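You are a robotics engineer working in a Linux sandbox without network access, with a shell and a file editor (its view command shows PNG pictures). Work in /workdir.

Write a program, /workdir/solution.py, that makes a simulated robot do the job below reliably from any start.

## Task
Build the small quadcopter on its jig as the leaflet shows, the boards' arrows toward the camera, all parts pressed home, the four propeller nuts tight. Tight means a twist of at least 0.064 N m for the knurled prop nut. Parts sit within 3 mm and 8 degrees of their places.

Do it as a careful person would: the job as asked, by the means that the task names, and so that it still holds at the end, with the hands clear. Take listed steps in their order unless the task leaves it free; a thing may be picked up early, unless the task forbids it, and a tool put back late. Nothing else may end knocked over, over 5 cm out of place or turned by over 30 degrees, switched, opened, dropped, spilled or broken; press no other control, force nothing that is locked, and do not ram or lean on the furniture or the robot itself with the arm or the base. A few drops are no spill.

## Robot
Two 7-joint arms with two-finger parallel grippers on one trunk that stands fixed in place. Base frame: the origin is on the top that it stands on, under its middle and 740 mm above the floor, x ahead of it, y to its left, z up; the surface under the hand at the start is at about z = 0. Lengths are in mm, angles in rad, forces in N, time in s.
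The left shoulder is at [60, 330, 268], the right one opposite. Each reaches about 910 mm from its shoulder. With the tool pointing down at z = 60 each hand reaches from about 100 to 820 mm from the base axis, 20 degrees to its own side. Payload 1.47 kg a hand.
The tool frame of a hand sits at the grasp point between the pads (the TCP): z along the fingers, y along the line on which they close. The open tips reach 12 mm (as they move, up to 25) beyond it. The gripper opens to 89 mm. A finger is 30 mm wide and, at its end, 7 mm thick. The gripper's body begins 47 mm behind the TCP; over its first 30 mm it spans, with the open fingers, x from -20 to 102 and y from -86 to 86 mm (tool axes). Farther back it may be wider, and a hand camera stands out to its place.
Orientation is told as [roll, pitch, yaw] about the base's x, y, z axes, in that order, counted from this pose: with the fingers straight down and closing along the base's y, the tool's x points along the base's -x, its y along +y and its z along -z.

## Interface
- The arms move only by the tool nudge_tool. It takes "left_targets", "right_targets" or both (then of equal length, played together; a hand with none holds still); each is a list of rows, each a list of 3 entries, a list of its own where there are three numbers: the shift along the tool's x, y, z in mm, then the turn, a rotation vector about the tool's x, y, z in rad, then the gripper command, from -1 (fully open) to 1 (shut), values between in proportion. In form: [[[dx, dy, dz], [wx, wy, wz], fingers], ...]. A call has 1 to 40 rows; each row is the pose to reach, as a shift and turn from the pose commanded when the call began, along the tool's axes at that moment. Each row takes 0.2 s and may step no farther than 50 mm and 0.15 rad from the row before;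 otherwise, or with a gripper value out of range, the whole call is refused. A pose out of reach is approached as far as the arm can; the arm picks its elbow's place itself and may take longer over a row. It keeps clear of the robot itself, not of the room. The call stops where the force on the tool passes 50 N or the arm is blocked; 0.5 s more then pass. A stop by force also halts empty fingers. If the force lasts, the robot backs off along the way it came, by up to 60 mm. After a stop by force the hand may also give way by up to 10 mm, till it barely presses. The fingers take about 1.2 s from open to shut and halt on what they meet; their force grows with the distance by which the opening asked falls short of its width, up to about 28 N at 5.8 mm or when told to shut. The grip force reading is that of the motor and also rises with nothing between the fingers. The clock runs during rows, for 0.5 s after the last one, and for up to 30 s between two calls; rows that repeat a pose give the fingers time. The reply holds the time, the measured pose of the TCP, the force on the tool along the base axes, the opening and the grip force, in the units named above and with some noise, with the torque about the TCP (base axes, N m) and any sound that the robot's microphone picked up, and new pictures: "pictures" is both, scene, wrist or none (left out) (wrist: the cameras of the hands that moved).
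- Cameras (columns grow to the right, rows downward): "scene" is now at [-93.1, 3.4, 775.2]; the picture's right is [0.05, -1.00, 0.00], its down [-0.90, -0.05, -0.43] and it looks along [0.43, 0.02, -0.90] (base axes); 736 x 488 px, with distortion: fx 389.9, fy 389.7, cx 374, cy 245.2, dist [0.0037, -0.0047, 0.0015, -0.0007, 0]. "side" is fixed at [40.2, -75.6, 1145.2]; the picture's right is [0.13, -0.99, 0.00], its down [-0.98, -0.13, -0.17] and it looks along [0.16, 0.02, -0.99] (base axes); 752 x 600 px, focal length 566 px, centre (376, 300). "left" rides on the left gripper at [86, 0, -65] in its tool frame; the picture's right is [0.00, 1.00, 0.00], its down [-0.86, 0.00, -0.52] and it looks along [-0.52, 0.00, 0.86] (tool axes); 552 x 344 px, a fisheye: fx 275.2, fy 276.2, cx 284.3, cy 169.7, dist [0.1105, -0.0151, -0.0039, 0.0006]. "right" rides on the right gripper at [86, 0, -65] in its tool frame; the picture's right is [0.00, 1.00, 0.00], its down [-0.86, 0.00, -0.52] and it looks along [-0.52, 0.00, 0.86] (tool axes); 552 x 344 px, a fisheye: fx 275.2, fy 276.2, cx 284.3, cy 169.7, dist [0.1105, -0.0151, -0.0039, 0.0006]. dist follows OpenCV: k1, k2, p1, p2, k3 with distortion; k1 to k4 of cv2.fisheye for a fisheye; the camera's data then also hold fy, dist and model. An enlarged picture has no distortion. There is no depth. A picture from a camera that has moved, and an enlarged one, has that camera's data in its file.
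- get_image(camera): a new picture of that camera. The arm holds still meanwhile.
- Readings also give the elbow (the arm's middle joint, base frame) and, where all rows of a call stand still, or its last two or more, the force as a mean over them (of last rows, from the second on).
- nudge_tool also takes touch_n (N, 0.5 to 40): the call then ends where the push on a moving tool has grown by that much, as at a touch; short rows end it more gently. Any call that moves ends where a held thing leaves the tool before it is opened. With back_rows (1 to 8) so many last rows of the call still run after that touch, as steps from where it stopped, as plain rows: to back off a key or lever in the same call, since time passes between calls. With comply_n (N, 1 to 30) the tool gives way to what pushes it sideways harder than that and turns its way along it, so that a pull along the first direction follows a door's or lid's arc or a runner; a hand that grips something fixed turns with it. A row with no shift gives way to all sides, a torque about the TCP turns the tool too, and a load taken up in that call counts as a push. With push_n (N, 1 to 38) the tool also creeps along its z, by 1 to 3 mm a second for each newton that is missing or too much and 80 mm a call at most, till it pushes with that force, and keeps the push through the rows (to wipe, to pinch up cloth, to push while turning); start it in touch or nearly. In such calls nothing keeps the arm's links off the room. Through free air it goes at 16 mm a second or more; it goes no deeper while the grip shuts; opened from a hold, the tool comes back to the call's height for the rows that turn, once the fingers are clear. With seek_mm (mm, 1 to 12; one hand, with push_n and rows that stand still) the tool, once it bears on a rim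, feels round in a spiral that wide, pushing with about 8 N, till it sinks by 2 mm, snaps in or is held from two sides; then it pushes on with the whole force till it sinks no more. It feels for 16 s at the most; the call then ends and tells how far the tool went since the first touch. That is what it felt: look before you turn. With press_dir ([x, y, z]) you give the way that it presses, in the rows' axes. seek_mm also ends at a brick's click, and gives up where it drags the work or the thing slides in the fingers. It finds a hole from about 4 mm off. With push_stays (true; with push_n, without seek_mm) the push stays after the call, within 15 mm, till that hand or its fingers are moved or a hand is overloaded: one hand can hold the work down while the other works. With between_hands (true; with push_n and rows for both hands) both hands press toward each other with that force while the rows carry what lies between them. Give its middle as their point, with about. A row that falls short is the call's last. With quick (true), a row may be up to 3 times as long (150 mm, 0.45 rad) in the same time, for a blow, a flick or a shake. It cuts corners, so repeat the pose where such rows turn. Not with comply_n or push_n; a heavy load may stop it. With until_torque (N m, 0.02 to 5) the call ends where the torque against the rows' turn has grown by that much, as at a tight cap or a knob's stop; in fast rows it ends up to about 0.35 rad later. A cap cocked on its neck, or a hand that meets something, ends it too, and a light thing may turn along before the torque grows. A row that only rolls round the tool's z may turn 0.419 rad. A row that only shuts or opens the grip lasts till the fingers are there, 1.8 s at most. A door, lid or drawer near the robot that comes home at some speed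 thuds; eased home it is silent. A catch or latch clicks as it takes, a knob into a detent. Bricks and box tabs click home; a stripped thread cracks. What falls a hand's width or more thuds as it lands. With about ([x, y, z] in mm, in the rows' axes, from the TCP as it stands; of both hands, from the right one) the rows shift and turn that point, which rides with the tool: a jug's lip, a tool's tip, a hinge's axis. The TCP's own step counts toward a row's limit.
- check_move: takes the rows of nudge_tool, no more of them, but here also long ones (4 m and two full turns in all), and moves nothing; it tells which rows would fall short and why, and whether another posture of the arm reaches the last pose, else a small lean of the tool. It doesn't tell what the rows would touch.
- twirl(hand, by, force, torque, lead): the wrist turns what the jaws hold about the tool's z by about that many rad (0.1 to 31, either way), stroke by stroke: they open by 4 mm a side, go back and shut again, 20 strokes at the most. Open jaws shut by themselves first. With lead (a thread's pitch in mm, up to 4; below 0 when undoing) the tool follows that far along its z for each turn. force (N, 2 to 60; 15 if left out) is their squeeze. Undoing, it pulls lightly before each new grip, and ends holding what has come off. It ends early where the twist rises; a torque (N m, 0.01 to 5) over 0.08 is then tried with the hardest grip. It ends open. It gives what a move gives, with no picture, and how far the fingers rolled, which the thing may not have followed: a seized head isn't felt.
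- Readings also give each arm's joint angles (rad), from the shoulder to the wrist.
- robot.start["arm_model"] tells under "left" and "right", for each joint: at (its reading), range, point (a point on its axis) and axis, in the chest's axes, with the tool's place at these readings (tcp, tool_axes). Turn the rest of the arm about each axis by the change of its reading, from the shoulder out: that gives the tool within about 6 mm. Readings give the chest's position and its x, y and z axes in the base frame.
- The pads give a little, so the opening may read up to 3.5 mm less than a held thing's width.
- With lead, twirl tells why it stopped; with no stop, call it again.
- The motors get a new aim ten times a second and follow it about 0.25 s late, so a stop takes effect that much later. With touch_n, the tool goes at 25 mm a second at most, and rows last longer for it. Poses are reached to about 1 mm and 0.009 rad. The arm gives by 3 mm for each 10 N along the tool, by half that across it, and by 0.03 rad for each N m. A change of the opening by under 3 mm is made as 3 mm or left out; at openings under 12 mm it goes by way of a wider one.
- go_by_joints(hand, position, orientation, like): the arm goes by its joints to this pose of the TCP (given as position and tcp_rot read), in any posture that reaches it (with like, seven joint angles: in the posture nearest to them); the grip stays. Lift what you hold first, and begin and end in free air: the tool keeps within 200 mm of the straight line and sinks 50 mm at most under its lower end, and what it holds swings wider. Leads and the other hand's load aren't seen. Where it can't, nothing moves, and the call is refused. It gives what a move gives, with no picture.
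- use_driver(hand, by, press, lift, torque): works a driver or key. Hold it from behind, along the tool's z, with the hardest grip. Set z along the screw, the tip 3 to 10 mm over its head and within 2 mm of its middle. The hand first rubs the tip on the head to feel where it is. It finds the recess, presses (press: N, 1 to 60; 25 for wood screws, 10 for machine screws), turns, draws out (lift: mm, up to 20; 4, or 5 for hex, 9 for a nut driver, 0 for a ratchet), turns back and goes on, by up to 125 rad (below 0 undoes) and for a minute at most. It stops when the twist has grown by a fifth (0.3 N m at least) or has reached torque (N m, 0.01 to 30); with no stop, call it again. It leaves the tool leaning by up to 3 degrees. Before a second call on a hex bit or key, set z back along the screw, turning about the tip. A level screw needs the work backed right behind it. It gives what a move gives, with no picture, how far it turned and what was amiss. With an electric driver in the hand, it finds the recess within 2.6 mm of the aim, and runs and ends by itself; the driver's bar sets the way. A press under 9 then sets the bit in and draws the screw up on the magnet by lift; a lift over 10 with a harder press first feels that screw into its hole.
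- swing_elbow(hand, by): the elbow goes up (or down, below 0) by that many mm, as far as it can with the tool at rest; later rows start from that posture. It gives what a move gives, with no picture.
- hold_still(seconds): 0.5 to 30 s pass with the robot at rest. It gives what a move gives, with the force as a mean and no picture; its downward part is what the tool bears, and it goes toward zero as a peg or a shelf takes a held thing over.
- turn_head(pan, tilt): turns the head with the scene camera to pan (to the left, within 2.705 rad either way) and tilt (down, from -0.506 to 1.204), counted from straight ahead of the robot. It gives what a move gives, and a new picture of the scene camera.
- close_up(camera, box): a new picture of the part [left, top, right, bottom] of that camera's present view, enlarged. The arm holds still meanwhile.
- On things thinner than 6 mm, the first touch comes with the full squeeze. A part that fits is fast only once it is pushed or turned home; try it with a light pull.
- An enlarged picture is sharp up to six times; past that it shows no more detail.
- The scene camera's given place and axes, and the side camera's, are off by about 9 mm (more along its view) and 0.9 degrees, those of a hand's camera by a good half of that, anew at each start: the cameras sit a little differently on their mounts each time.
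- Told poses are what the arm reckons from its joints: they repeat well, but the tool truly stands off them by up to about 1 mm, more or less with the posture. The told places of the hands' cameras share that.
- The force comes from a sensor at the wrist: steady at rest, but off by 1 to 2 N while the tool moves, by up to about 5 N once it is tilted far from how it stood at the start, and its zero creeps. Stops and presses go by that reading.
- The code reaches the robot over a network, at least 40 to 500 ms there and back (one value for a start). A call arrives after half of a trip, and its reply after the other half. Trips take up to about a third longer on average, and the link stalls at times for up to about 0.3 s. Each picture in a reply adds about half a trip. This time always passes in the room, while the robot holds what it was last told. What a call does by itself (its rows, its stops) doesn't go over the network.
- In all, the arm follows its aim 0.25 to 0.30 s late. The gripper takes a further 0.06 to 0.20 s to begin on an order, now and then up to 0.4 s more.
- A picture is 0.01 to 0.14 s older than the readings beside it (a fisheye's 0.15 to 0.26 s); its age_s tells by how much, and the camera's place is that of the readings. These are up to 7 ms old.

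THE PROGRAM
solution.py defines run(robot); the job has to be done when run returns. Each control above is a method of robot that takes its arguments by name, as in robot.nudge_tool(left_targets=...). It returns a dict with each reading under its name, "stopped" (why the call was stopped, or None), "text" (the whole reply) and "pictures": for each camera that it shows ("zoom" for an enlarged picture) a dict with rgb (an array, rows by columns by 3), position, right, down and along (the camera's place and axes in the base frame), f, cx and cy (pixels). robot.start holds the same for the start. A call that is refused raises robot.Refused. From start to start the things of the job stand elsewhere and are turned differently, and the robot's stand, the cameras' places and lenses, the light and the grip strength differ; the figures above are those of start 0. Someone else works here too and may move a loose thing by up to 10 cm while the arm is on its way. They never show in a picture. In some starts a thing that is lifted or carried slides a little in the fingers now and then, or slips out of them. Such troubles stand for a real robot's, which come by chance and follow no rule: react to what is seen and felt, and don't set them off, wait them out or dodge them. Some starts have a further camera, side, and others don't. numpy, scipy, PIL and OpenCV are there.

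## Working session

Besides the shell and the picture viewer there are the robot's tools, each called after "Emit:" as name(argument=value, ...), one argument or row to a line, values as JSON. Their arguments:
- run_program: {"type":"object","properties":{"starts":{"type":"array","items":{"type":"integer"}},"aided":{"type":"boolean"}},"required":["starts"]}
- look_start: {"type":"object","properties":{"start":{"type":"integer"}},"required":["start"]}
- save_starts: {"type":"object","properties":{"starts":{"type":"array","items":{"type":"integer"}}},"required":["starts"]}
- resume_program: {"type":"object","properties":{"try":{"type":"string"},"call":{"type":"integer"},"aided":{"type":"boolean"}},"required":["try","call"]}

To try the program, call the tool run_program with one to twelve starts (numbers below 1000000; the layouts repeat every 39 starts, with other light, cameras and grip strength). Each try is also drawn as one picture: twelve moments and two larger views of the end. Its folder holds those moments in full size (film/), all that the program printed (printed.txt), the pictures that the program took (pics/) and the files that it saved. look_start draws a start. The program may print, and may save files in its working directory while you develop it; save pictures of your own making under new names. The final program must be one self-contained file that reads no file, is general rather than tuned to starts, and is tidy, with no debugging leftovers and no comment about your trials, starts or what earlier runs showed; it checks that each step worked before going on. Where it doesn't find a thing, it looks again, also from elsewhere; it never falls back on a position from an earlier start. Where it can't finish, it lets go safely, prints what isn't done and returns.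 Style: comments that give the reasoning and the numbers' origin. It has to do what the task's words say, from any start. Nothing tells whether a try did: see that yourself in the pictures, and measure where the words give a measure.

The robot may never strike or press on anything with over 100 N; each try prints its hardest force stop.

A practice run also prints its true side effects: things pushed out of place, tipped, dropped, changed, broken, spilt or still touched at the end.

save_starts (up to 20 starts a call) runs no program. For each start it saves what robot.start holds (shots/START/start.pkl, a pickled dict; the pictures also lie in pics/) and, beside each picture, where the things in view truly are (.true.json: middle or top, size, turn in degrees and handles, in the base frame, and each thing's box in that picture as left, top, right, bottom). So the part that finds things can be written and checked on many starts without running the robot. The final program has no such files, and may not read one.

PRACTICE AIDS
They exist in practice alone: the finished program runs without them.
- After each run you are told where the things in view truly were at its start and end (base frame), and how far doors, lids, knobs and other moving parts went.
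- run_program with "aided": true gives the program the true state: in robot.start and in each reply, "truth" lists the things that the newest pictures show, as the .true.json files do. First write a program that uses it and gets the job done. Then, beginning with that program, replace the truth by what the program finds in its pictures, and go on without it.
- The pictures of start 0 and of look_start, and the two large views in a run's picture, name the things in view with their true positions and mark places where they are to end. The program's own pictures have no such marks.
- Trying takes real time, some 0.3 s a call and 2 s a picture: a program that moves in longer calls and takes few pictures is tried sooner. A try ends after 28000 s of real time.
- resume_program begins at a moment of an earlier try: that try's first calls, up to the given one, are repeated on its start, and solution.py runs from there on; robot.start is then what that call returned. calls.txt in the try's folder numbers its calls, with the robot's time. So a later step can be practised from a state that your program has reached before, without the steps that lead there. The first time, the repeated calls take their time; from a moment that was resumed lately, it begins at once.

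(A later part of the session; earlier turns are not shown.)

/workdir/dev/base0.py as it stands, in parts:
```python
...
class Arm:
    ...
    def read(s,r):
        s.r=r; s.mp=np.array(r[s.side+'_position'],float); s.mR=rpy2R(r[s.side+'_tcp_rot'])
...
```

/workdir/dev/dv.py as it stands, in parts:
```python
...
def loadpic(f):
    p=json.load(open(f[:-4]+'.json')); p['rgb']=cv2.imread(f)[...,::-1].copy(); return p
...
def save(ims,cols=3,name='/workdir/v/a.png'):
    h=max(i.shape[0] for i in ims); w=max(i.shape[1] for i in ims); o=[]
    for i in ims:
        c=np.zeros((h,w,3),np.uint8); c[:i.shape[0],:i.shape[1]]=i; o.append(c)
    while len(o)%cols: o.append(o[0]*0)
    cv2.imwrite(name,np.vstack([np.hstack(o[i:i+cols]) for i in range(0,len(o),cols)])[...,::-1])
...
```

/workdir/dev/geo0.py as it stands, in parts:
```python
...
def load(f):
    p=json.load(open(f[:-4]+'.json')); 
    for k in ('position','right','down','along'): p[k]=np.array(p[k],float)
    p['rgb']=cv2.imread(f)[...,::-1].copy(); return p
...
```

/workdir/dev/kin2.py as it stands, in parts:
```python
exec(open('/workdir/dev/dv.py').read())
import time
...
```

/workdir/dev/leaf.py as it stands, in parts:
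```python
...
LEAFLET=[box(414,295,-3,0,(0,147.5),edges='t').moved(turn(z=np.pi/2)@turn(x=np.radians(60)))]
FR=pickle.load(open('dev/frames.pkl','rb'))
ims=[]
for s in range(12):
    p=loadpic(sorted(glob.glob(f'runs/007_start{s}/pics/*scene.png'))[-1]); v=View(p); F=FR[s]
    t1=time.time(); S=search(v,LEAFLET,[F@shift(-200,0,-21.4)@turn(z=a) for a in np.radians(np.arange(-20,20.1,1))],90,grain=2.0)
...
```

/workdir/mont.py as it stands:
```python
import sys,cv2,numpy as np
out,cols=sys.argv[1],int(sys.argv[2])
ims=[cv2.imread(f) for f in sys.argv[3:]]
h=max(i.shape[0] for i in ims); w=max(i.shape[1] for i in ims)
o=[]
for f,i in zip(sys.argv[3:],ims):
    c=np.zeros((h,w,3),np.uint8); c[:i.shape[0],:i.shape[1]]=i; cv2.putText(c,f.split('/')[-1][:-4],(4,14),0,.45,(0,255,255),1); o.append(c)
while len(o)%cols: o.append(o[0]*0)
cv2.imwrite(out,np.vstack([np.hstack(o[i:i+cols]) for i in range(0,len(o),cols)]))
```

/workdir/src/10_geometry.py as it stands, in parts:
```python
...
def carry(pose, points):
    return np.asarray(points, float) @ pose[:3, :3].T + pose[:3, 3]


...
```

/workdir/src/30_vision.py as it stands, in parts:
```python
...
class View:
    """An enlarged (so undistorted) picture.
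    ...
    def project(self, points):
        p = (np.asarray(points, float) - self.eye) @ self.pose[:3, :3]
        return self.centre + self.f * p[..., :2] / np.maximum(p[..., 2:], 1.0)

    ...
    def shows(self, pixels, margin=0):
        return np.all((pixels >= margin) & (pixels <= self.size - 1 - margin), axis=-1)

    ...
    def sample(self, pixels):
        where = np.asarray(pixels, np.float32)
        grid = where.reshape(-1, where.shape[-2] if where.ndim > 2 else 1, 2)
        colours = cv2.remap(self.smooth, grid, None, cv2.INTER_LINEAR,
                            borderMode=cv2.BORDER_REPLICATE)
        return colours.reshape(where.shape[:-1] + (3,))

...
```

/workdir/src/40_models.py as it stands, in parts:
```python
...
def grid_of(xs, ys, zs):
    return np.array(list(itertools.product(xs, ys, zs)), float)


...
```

```bash
cd /workdir && grep -v "hardest press" runs/010_start4/printed.txt | cut -c1-230 | head -120; grep -n "hardest" runs/010_start4/printed.txt | head -5
```

```text
[22 36s 73r] hand_eye (array([-3.47,  1.38,  7.7 , -0.19, -0.4 ,  0.19]), array([344.63,  14.24,  21.41]), np.float64(167.3)) (5r)
[22 36s 74r]   fit survey 0.78 [ 1.7  -3.27  0.1   0.47  0.11 -0.31]
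[22 36s 96r] take_in_scene ante[594,-175,7]71 ante[295,-109,11]66 ante[295,-158,7]62 ante[369,-459,7]48 ante[316,-132,12]46 ante[235,-295,7]43 ante[224,-316,11]37 ante[507,550,11]37 batt[479,-44,12]78 batt[80,-1,12]40 batt[629,-25
[22 36s 96r] ==== step 0 speed control board at x 0, y 0 of the frame
[24 65s 134r] look_round left [ 235. -316.    4.] batt[121,-363,12]35 spee[236,-315,4]77 nut[266,-263,7]73 nut[170,-365,7]68 (12r)
[25 65s 145r]   fit measure 0.96 [ 0.13 -0.17 -0.27  0.05 -0.08 -0.37]
[25 65s 145r] arrow_turn 0.43 (0r)
[25 65s 145r] next_move left spee[235,-315,4]77 cost 10.0 margin 5.0 lean 0.00->0.00 goal [344.63  14.24  23.81] seat (0r)
[26 65s 147r] REFUSED go_by_joints it found no way there; nothing moved
[27 65s 147r] REFUSED go_by_joints it found no way there; nothing moved
speed control board at x 0, y 0 of the frame: the left arm finds no way
[29 77s 160r] look_round left [ 235. -315.    4.] batt[121,-363,12]35 spee[235,-315,4]78 nut[265,-262,7]74 nut[169,-365,7]66 (11r)
[30 77s 170r]   fit measure 0.96 [ 0.   -0.12 -0.13 -0.01 -0.06  0.01]
[30 77s 170r] arrow_turn 0.42 (0r)
[30 77s 170r] next_move left spee[235,-316,4]78 cost 10.0 margin 5.0 lean 0.00->0.00 goal [344.63  14.24  23.81] seat (0r)
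[31 77s 171r] REFUSED go_by_joints it found no way there; nothing moved
[32 77s 172r] REFUSED go_by_joints it found no way there; nothing moved
speed control board at x 0, y 0 of the frame: the left arm finds no way
[34 90s 185r] look_round left [ 235. -316.    4.] batt[121,-363,12]35 spee[235,-316,4]77 nut[265,-262,7]72 nut[169,-364,7]68 (11r)
[35 90s 194r]   fit measure 0.97 [-0.09 -0.03 -0.06 -0.02 -0.03  0.01]
[35 90s 194r] arrow_turn 0.42 (0r)
[35 90s 194r] next_move left spee[235,-316,4]77 cost 10.0 margin 5.0 lean 0.00->0.00 goal [344.63  14.24  23.81] seat (0r)
[36 90s 195r] REFUSED go_by_joints it found no way there; nothing moved
[37 90s 196r] REFUSED go_by_joints it found no way there; nothing moved
speed control board at x 0, y 0 of the frame: the left arm finds no way
[39 102s 205r] look_round left [ 235. -316.    4.] batt[121,-363,12]35 spee[235,-316,4]79 nut[265,-263,7]73 nut[169,-365,7]68 (8r)
[40 102s 213r]   fit measure 0.97 [-0.16 -0.02  0.05 -0.04 -0.03  0.03]
[40 102s 213r] arrow_turn 0.41 (0r)
[40 102s 213r] next_move left spee[235,-316,4]79 cost 10.0 margin 5.0 lean 0.00->0.00 goal [344.63  14.24  23.81] seat (0r)
[41 102s 214r] REFUSED go_by_joints it found no way there; nothing moved
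[42 102s 214r] REFUSED go_by_joints it found no way there; nothing moved
speed control board at x 0, y 0 of the frame: the left arm finds no way
[44 111s 223r] look_round left [ 235. -316.    4.] batt[121,-363,12]35 spee[235,-316,4]78 nut[265,-262,7]72 nut[170,-365,7]67 (7r)
[45 111s 229r]   fit measure 0.96 [-0.12 -0.03 -0.09  0.02 -0.01 -0.  ]
[45 111s 229r] arrow_turn 0.42 (0r)
[45 111s 229r] next_move left spee[235,-316,4]78 cost 10.0 margin 5.0 lean 0.00->0.00 goal [344.63  14.24  23.81] seat (0r)
[46 111s 230r] REFUSED go_by_joints it found no way there; nothing moved
[47 111s 231r] REFUSED go_by_joints it found no way there; nothing moved
speed control board at x 0, y 0 of the frame: the left arm finds no way
[49 120s 240r] look_round left [ 235. -316.    4.] batt[121,-363,12]35 spee[235,-316,4]78 nut[266,-262,7]72 nut[169,-365,7]67 (8r)
[50 120s 248r]   fit measure 0.96 [-0.19 -0.03 -0.08  0.01 -0.01 -0.  ]
[50 120s 248r] arrow_turn 0.42 (0r)
[50 120s 248r] next_move left spee[235,-316,4]78 cost 10.0 margin 5.0 lean 0.00->0.00 goal [344.63  14.24  23.81] seat (0r)
[51 120s 249r] REFUSED go_by_joints it found no way there; nothing moved
[52 120s 250r] REFUSED go_by_joints it found no way there; nothing moved
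speed control board at x 0, y 0 of the frame: the left arm finds no way
[54 129s 260r] look_round left [ 235. -316.    4.] batt[121,-363,12]35 spee[235,-316,4]78 nut[265,-263,7]74 nut[170,-365,7]67 (8r)
[55 129s 269r]   fit measure 0.97 [-0.03  0.01  0.1  -0.05 -0.   -0.  ]
[55 129s 269r] arrow_turn 0.41 (0r)
[55 129s 269r] next_move left spee[235,-316,4]78 cost 10.0 margin 5.0 lean 0.00->0.00 goal [344.63  14.24  23.81] seat (0r)
[56 129s 270r] REFUSED go_by_joints it found no way there; nothing moved
[57 129s 271r] REFUSED go_by_joints it found no way there; nothing moved
speed control board at x 0, y 0 of the frame: the left arm finds no way
[59 139s 282r] look_round left [ 235. -316.    4.] batt[121,-363,12]35 spee[235,-316,4]78 nut[265,-262,7]73 nut[169,-365,7]67 (9r)
[60 139s 289r]   fit measure 0.97 [-0.19  0.01  0.04 -0.01 -0.    0.02]
[60 139s 289r] arrow_turn 0.42 (0r)
[60 139s 290r] next_move left spee[235,-316,4]78 cost 10.0 margin 5.0 lean 0.00->0.00 goal [344.63  14.24  23.81] seat (0r)
[61 139s 291r] REFUSED go_by_joints it found no way there; nothing moved
[62 139s 291r] REFUSED go_by_joints it found no way there; nothing moved
speed control board at x 0, y 0 of the frame: the left arm finds no way
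[64 149s 300r] look_round left [ 235. -316.    4.] batt[121,-363,12]35 spee[235,-316,4]78 nut[265,-263,7]72 nut[169,-365,7]68 (8r)
[65 149s 307r]   fit measure 0.97 [-0.04 -0.01 -0.07  0.02  0.01 -0.02]
[65 149s 307r] arrow_turn 0.42 (0r)
[65 149s 307r] next_move left spee[235,-316,4]78 cost 10.0 margin 5.0 lean 0.00->0.00 goal [344.63  14.24  23.81] seat (0r)
[66 149s 308r] REFUSED go_by_joints it found no way there; nothing moved
[67 149s 309r] REFUSED go_by_joints it found no way there; nothing moved
speed control board at x 0, y 0 of the frame: the left arm finds no way
[69 157s 316r] look_round left [ 235. -316.    4.] batt[121,-363,12]35 spee[235,-316,4]78 nut[265,-262,7]73 nut[169,-365,7]68 (6r)
[70 157s 321r]   fit measure 0.97 [-0.04  0.02  0.06 -0.02 -0.01  0.01]
[70 157s 321r] arrow_turn 0.41 (0r)
[70 157s 321r] next_move left spee[235,-316,4]78 cost 10.0 margin 5.0 lean 0.00->0.00 goal [344.63  14.24  23.81] seat (0r)
[71 157s 322r] REFUSED go_by_joints it found no way there; nothing moved
[72 157s 324r] REFUSED go_by_joints it found no way there; nothing moved
speed control board at x 0, y 0 of the frame: the left arm finds no way
[72 157s 324r] ==== step 1 flight control board at x 0, y 0 of the frame
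flight control board at x 0, y 0 of the frame: the left arm finds no way
flight control board at x 0, y 0 of the frame: the left arm finds no way
flight control board at x 0, y 0 of the frame: the left arm finds no way
flight control board at x 0, y 0 of the frame: the left arm finds no way
flight control board at x 0, y 0 of the frame: the left arm finds no way
flight control board at x 0, y 0 of the frame: the left arm finds no way
flight control board at x 0, y 0 of the frame: the left arm finds no way
flight control board at x 0, y 0 of the frame: the left arm finds no way
flight control board at x 0, y 0 of the frame: the left arm finds no way
flight control board at x 0, y 0 of the frame: the left arm finds no way
[72 157s 326r] ==== step 2 video board at x 0, y 0 of the frame
[82 171s 375r] take_in_scene ante[298,-110,7]74 ante[226,-324,7]65 ante[295,-158,7]63 ante[234,-295,11]57 ante[598,-176,11]53 ante[576,-170,15]33 batt[629,-251,12]37 batt[479,-44,12]78 batt[78,2,12]55 batt[591,159,12]44 batt[57,-4
[84 206s 407r] look_round left [179. 462.   0.] batt[301,516,12]48 (4r)
[86 210s 415r] look_round left [368. 481.   0.]  (4r)
[88 215s 425r] look_round left [626. 443.   0.] batt[596,568,12]30 batt[672,541,12]34 batt[627,551,11]32 (4r)
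[97 235s 463r] hand_eye (array([  8.04,   2.27, -11.96,   0.38,   0.1 ,  -0.3 ]), array([345.3 ,  12.6 ,  21.38]), np.float64(167.18)) (6r)
[99 247s 486r] look_round right [ 211. -489.    0.] nut[169,-365,7]76 batt[155,-565,12]37 batt[296,-598,12]32 (9r)
[101 257s 497r] look_round right [58. 17.  0.] rece[169,-68,6]79 rece[154,90,6]84 nut[127,-66,7]75 (3r)
[103 262s 509r] look_round right [572.  24.   0.] batt[591,159,12]44 batt[478,-45,12]81 batt[611,124,12]36 rece[585,112,6]34 batt[574,-32,12]33 rece[576,80,6]32 nut[579,97,7]32 (8r)
[112 281s 541r] look_round right [ 382. -548.    0.] nut[514,-513,7]31 batt[265,-594,12]40 ante[343,-484,7]33 rece[355,-489,6]31 (6r)
[114 287s 551r] look_round right [ 510. -433.    0.]  (5r)
[116 293s 568r] look_round right [ 537. -132.    0.] batt[615,-191,12]34 batt[574,-32,12]33 oran[418,-181,20]85 batt[478,-45,12]82 batt[598,-90,12]40 batt[638,-75,12]34 (12r)
[120 314s 593r] look_round left [524. 445.   0.] batt[461,469,12]33 batt[408,482,12]31 batt[594,439,12]30 (6r)
[124 328s 616r] look_round right [  94. -462.    0.] nut[171,-363,7]69 rece[12,-350,6]38 came[127,-538,10]35 ante[187,-407,7]32 nut[117,-328,7]31 ante[191,-389,7]30 (7r)
[126 336s 632r] look_round right [ 417. -392.    0.] ante[350,-492,15]38 ante[303,-459,7]30 teal[400,-277,20]74 teal[400,-266,4]66 oran[392,-327,20]59 (8r)
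[128 346s 644r] look_round right [ -91. -462.    0.]  (2r)
[132 353s 657r] look_round left [275. 522.   0.] batt[269,518,12]37 batt[381,493,12]32 batt[218,530,12]31 (4r)
[134 362s 672r] look_round left [178.  93.   0.] rece[152,91,6]82 (4r)
[136 368s 683r] look_round left [119. 557.   0.] batt[166,558,12]44 batt[222,529,12]37 batt[187,650,12]30 (3r)
video board at x 0, y 0 of the frame: no video board is to be seen
[146 373s 723r] take_in_scene ante[299,-110,7]76 ante[235,-296,7]73 ante[595,-174,7]71 ante[295,-158,7]63 ante[230,-330,7]32 batt[629,-251,12]37 batt[265,-594,12]40 batt[166,558,12]44 batt[187,650,12]30 batt[480,-44,12]79 batt[78,
[148 400s 751r] look_round right [ 210. -490.   -0.] came[127,-538,10]35 nut[169,-365,7]78 batt[273,-593,12]38 (9r)
[150 409s 765r] look_round right [ 381. -549.   -0.] batt[273,-593,12]38 rece[412,-638,6]46 (6r)
[153 422s 781r] look_round left [623. 421.  -0.] batt[512,458,12]33 batt[737,407,12]31 (3r)
[155 425s 791r] look_round left [452. 481.  -0.] guar[418,349,15]83 batt[525,456,12]32 batt[457,472,12]30 (6r)
[157 434s 802r] look_round left [59. 16. -0.] nut[128,-65,7]82 rece[169,-68,6]79 vide[158,90,4]57 (3r)
[160 438s 807r] look_round left [158.  90.   4.] vide[157,90,4]75 (2r)
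[161 438s 810r]   fit measure 0.93 [ 0.03  0.07 -0.01  0.01 -0.    0.26]
[161 438s 810r] arrow_turn 0.57 (0r)
[161 438s 810r] next_move left vide[157,90,4]75 cost 5.0 margin 5.0 lean 0.00->0.00 goal [345.3   12.6   41.78] seat (0r)
[165 445s 819r]   fit pick 0.92 [ 0.28  0.05 -0.06  0.   -0.03  0.  ]
[169 453s 829r] pick width 38.0 force 26.5 (20r)
[173 460s 849r]   fit measure_grip 0.88 [ 0.07  0.66  0.44 -0.17  0.21  0.  ]
[173 460s 849r]   fit align 0.95 [-0.3   0.11  0.13  0.03  0.02  0.03]
[174 462s 851r]     above err [ 0.36 -0.06 13.84] F [-0.4  0.5  0.3] w 38.0 
95:[105 271s 522r] go_by_joints ['the right wrist leant on something, up to 66 N', 'hardest press of base, trunk or arm so far: 55 N', 'stops so far: 1, the hardest at 50 N', 'stopped (right hand): the force on the tool passed its limit at 50 N (the readings are from after the stop); the commanded pose is now the measured one']
96:[106 273s 524r] go_by_joints ['the right wrist leant on something, up to 55 N', 'hardest press of base, trunk or arm so far: 55 N', 'stops so far: 2, the hardest at 50 N', 'stopped (right hand): the arm was blocked (hand on something outside); the commanded pose is now the measured one']
97:[107 274s 526r] go_by_joints ['the right wrist leant on something, up to 38 N', 'hardest press of base, trunk or arm so far: 55 N', 'stops so far: 3, the hardest at 50 N', 'stopped (right hand): the arm was blocked (hand on something outside); the commanded pose is now the measured one']
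98:[108 275s 527r] go_by_joints ['the right wrist leant on something, up to 55 N', 'hardest press of base, trunk or arm so far: 55 N', 'stops so far: 4, the hardest at 50 N', 'stopped (right hand): the arm was blocked; the commanded pose is now the measured one']
99:[109 277s 529r] go_by_joints ['the right wrist leant on something, up to 5 N', 'hardest press of base, trunk or arm so far: 55 N', 'stops so far: 5, the hardest at 50 N', 'stopped (right hand): the force on the tool passed its limit at 50 N (the readings are from after the stop); the commanded pose is now the measured one']
```

```bash
cd /workdir && d=runs/010_start10/dbg; python3 mont.py v/a.png 3 $d/0037_measure_grip.jpg $d/0078_measure_grip.jpg $d/0109_measure_grip.jpg $d/0164_measure_grip.jpg $d/0179_insert.jpg $d/0228_measure_grip.jpg; sed -n 100,112p runs/010_start4/calls.txt; ls runs/010_start4/pics | sed -n 100,140p | tr '\n' ' '
```

```text
100 314.1 s close_up
101 319.6 s go_by_joints
102 325.3 s go_by_joints
103 328.0 s go_by_joints
104 328.3 s close_up
105 336.3 s go_by_joints
106 336.6 s close_up
107 345.7 s go_by_joints
108 346.0 s close_up
109 348.3 s go_by_joints
110 350.9 s go_by_joints
111 353.1 s go_by_joints
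112 353.4 s close_up
105_zoom.png 107_zoom.json 107_zoom.png 111_zoom.json 111_zoom.png 113_zoom.json 113_zoom.png 115_zoom.json 115_zoom.png 118_zoom.json 118_zoom.png 121_zoom.json 121_zoom.png 123_zoom.json 123_zoom.png 126_zoom.json 126_zoom.png 136_zoom.json 136_zoom.png 138_zoom.json 138_zoom.png 141_zoom.json 141_zoom.png 146_zoom.json 146_zoom.png 150_zoom.json 150_zoom.png 153_zoom.json 153_zoom.png 155_zoom.json 155_zoom.png 159_zoom.json 159_zoom.png 162_zoom.json 162_zoom.png 164_zoom.json 164_zoom.png 166_zoom.json 166_zoom.png 167_zoom.json 167_zoom.png 
```

View /workdir/v/a.png

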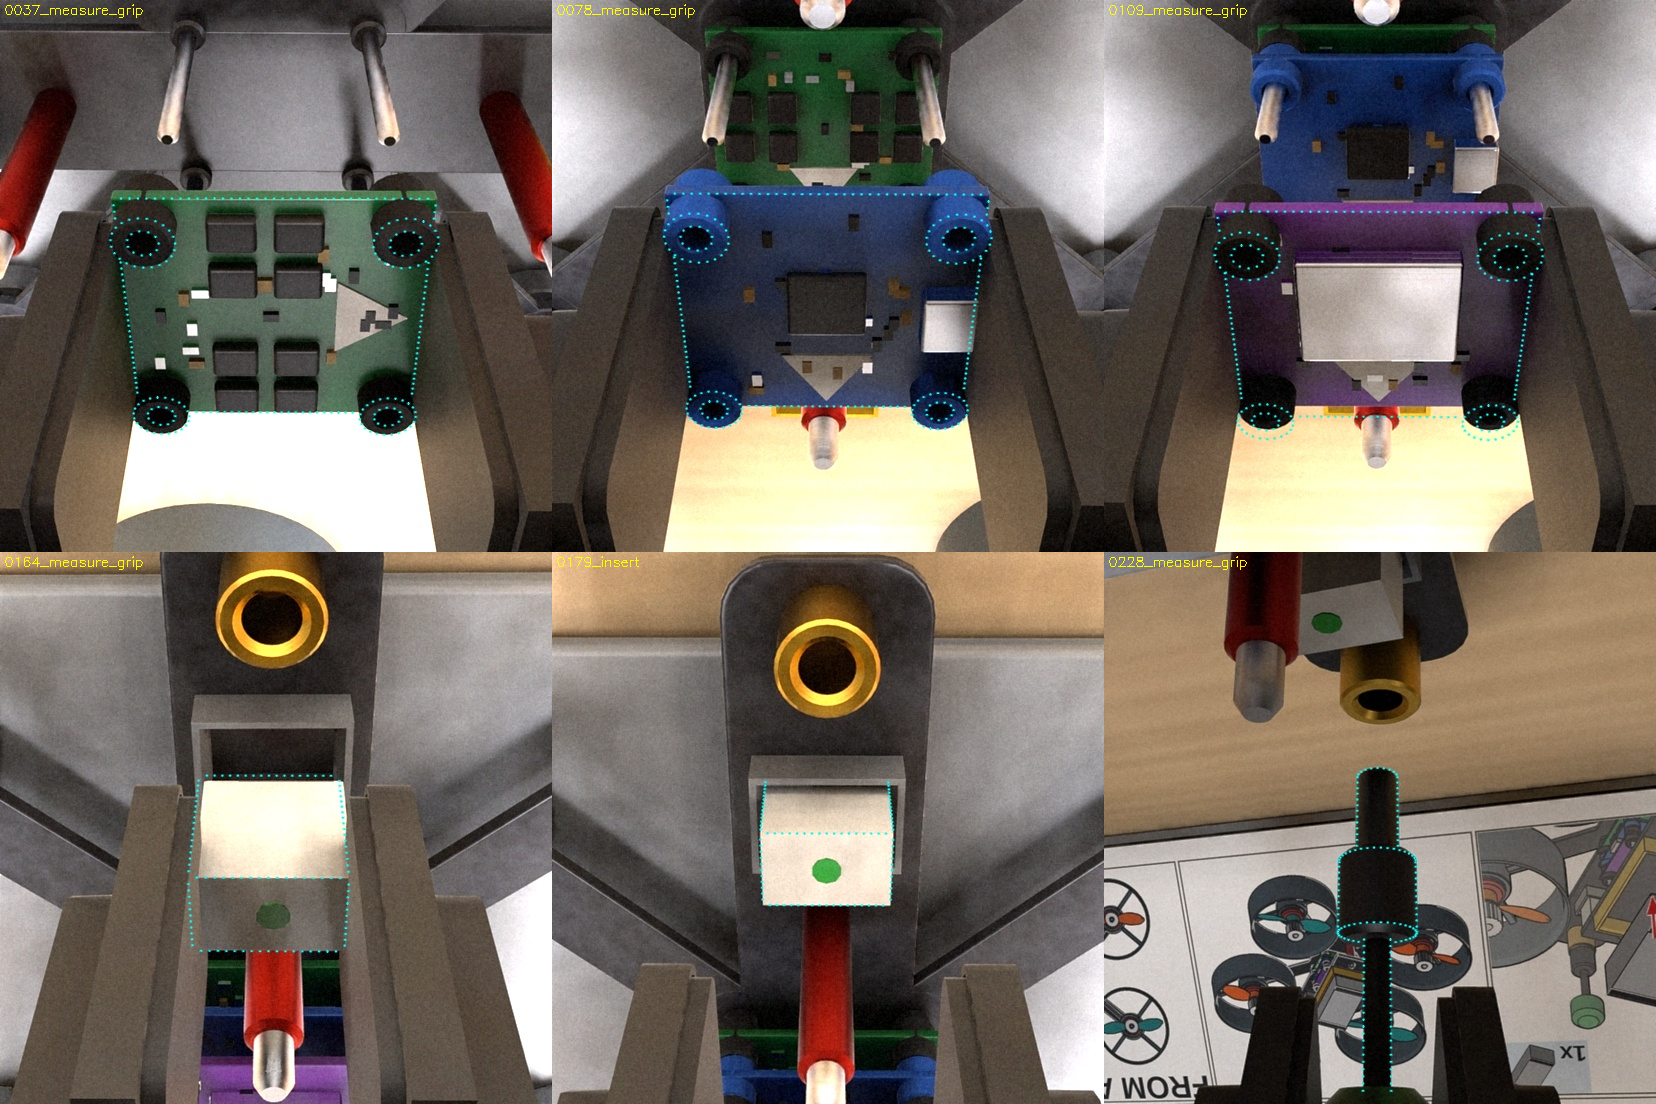

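View /workdir/runs/010_start4/film.png

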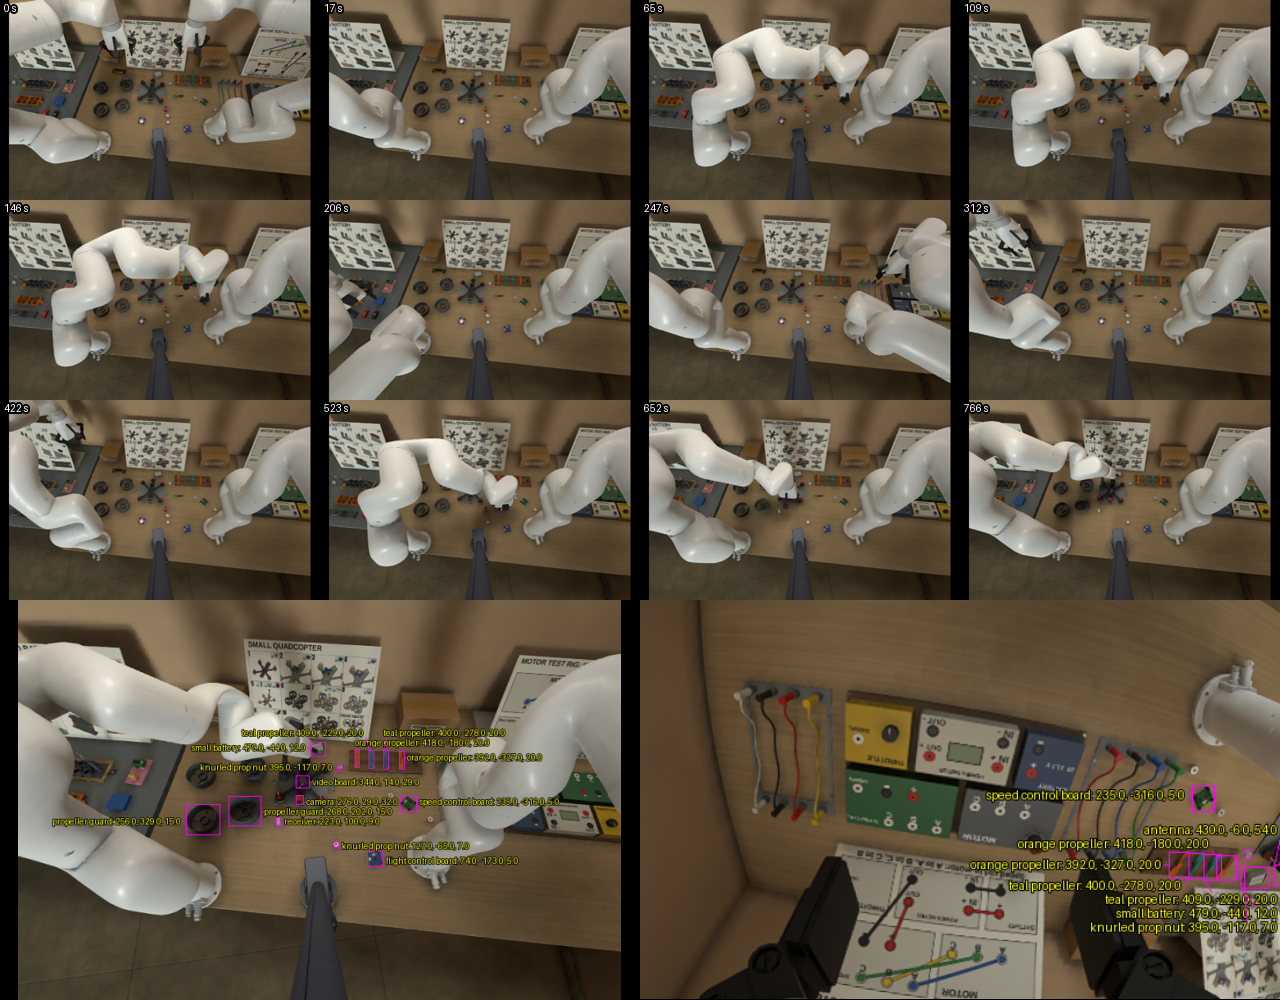

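```bash
cd /workdir && cat > dev/map.py <<'EOF'
exec(open('/workdir/dev/dv.py').read())
FR=pickle.load(open('dev/frames.pkl','rb')); ims=[]
for s in (0,4,3,5,9,11):
    v=View(loadpic(sorted(glob.glob(f'runs/007_start{s}/pics/*scene.png'))[-1])); F=FR[s]
    xs=np.arange(-600,500,2.5); ys=np.arange(-900,1100,2.5)
    g=carry(F,grid_of(xs,ys,[-21.4])); px=v.project(g); im=v.sample(px.reshape(len(xs),len(ys),2))*v.shows(px).reshape(len(xs),len(ys),1)
    im=np.clip(im*1.5,0,255).astype(np.uint8)
    for x in range(-500,500,100): im[(x+600)*2//5,::4]=(0,255,0) if x else (255,0,0); cv2.putText(im,str(x),(0,(x+600)*2//5),0,.35,(255,255,0))
    for y in range(-800,1100,100): im[::4,(y+900)*2//5]=(0,255,0) if y else (255,0,0); cv2.putText(im,str(y),((y+900)*2//5-10,435),0,.35,(255,255,0))
    ims.append(im)
save(ims,2)
EOF
python3 dev/map.py
```

```text
(no output)
```

View /workdir/v/a.png

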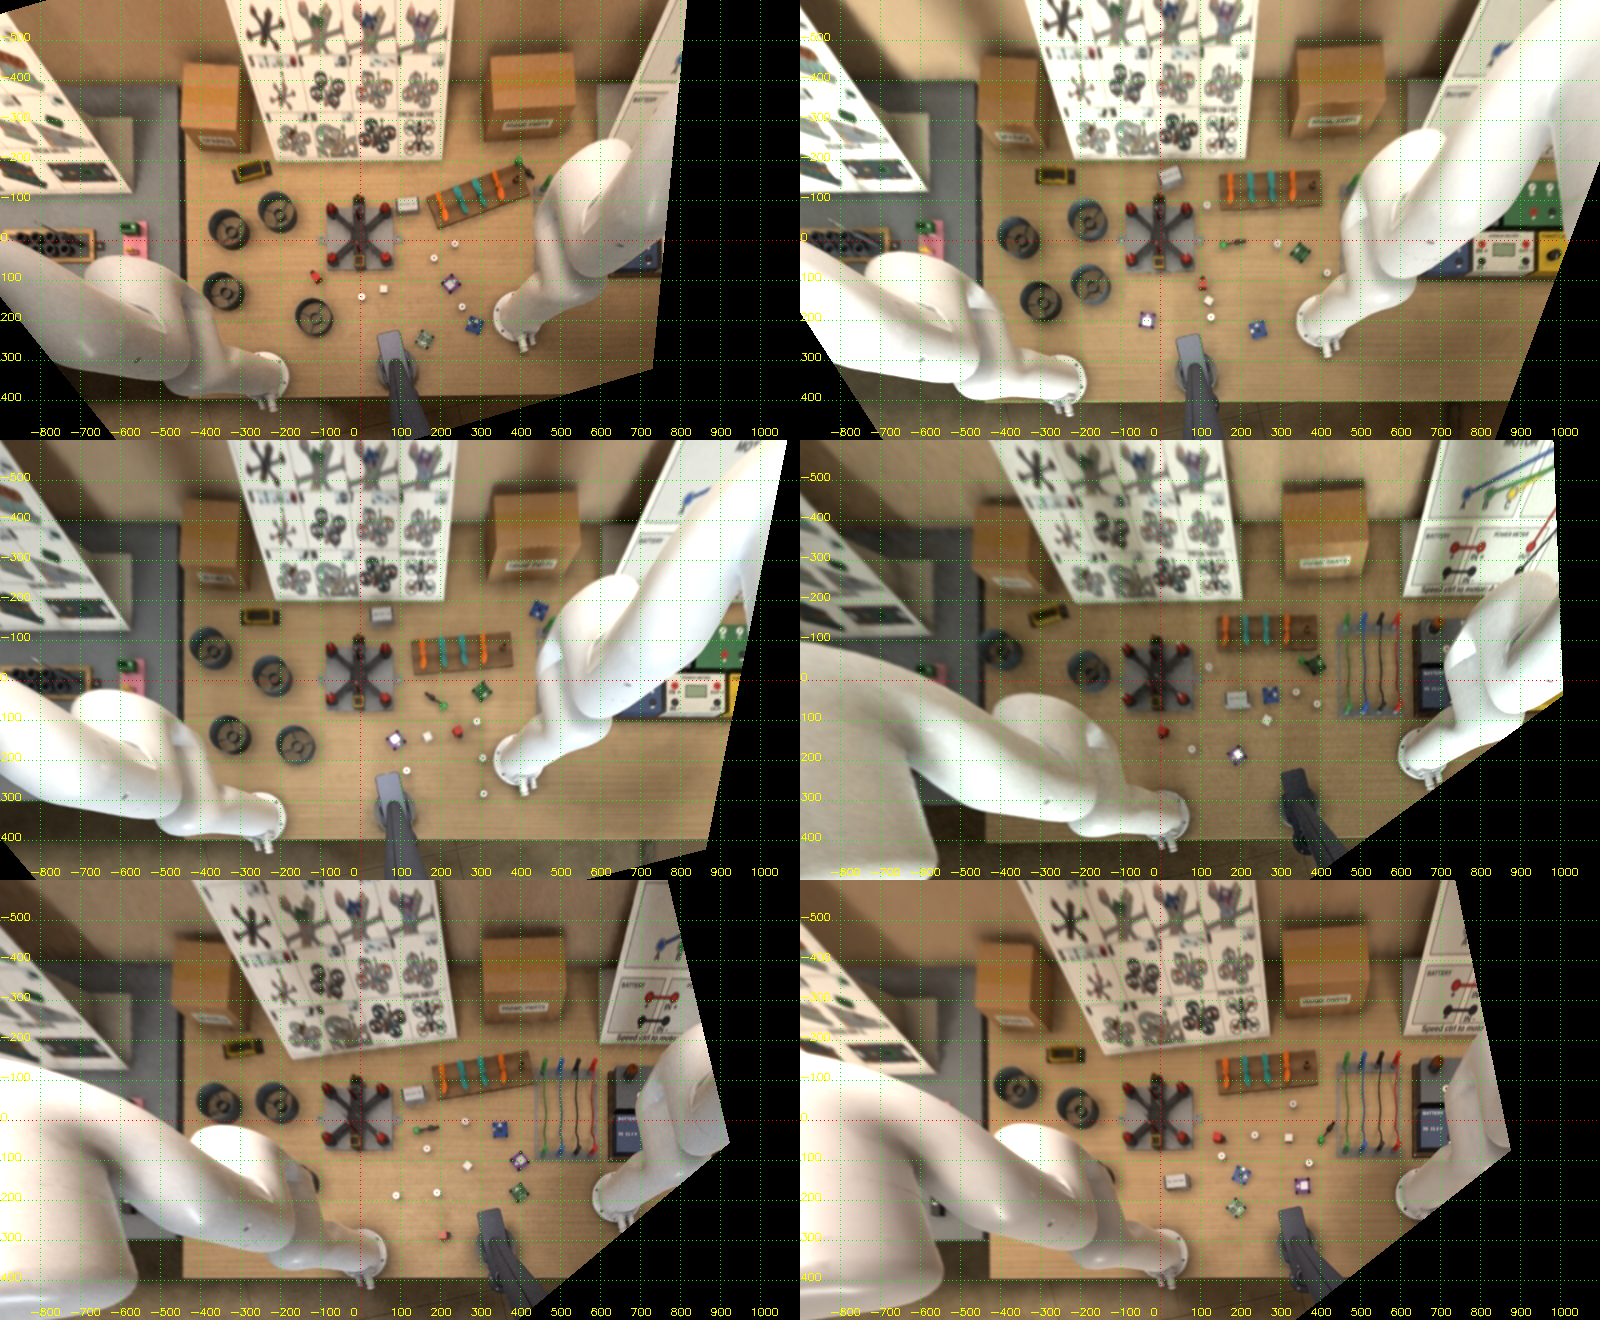

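```bash
cd /workdir && wc -l src/*.py dev/*.py
```

```text
    66 src/10_geometry.py
   155 src/20_shapes.py
   207 src/30_vision.py
   169 src/40_models.py
   211 src/45_finding.py
   181 src/50_arm.py
    91 src/55_room.py
   251 src/60_seeing.py
   168 src/70_planning.py
   119 src/80_job.py
    29 dev/ba0.py
    17 dev/base0.py
    31 dev/cal8.py
    17 dev/chroma.py
    49 dev/dv.py
    58 dev/exp1.py
    22 dev/exp2.py
    28 dev/exp3.py
    33 dev/fitframe.py
    22 dev/fitframe2.py
    34 dev/fitparts.py
    11 dev/fitparts2.py
    37 dev/fitparts3.py
    18 dev/frames.py
     9 dev/geo0.py
    14 dev/grip.py
    74 dev/hooks.py
    18 dev/jig.py
    20 dev/kin0.py
    12 dev/kin1.py
    10 dev/kin2.py
    11 dev/leaf.py
    11 dev/map.py
     9 dev/stats.py
    15 dev/surv.py
    23 dev/tints.py
    15 dev/top0.py
    11 dev/wood.py
  2276 total
```

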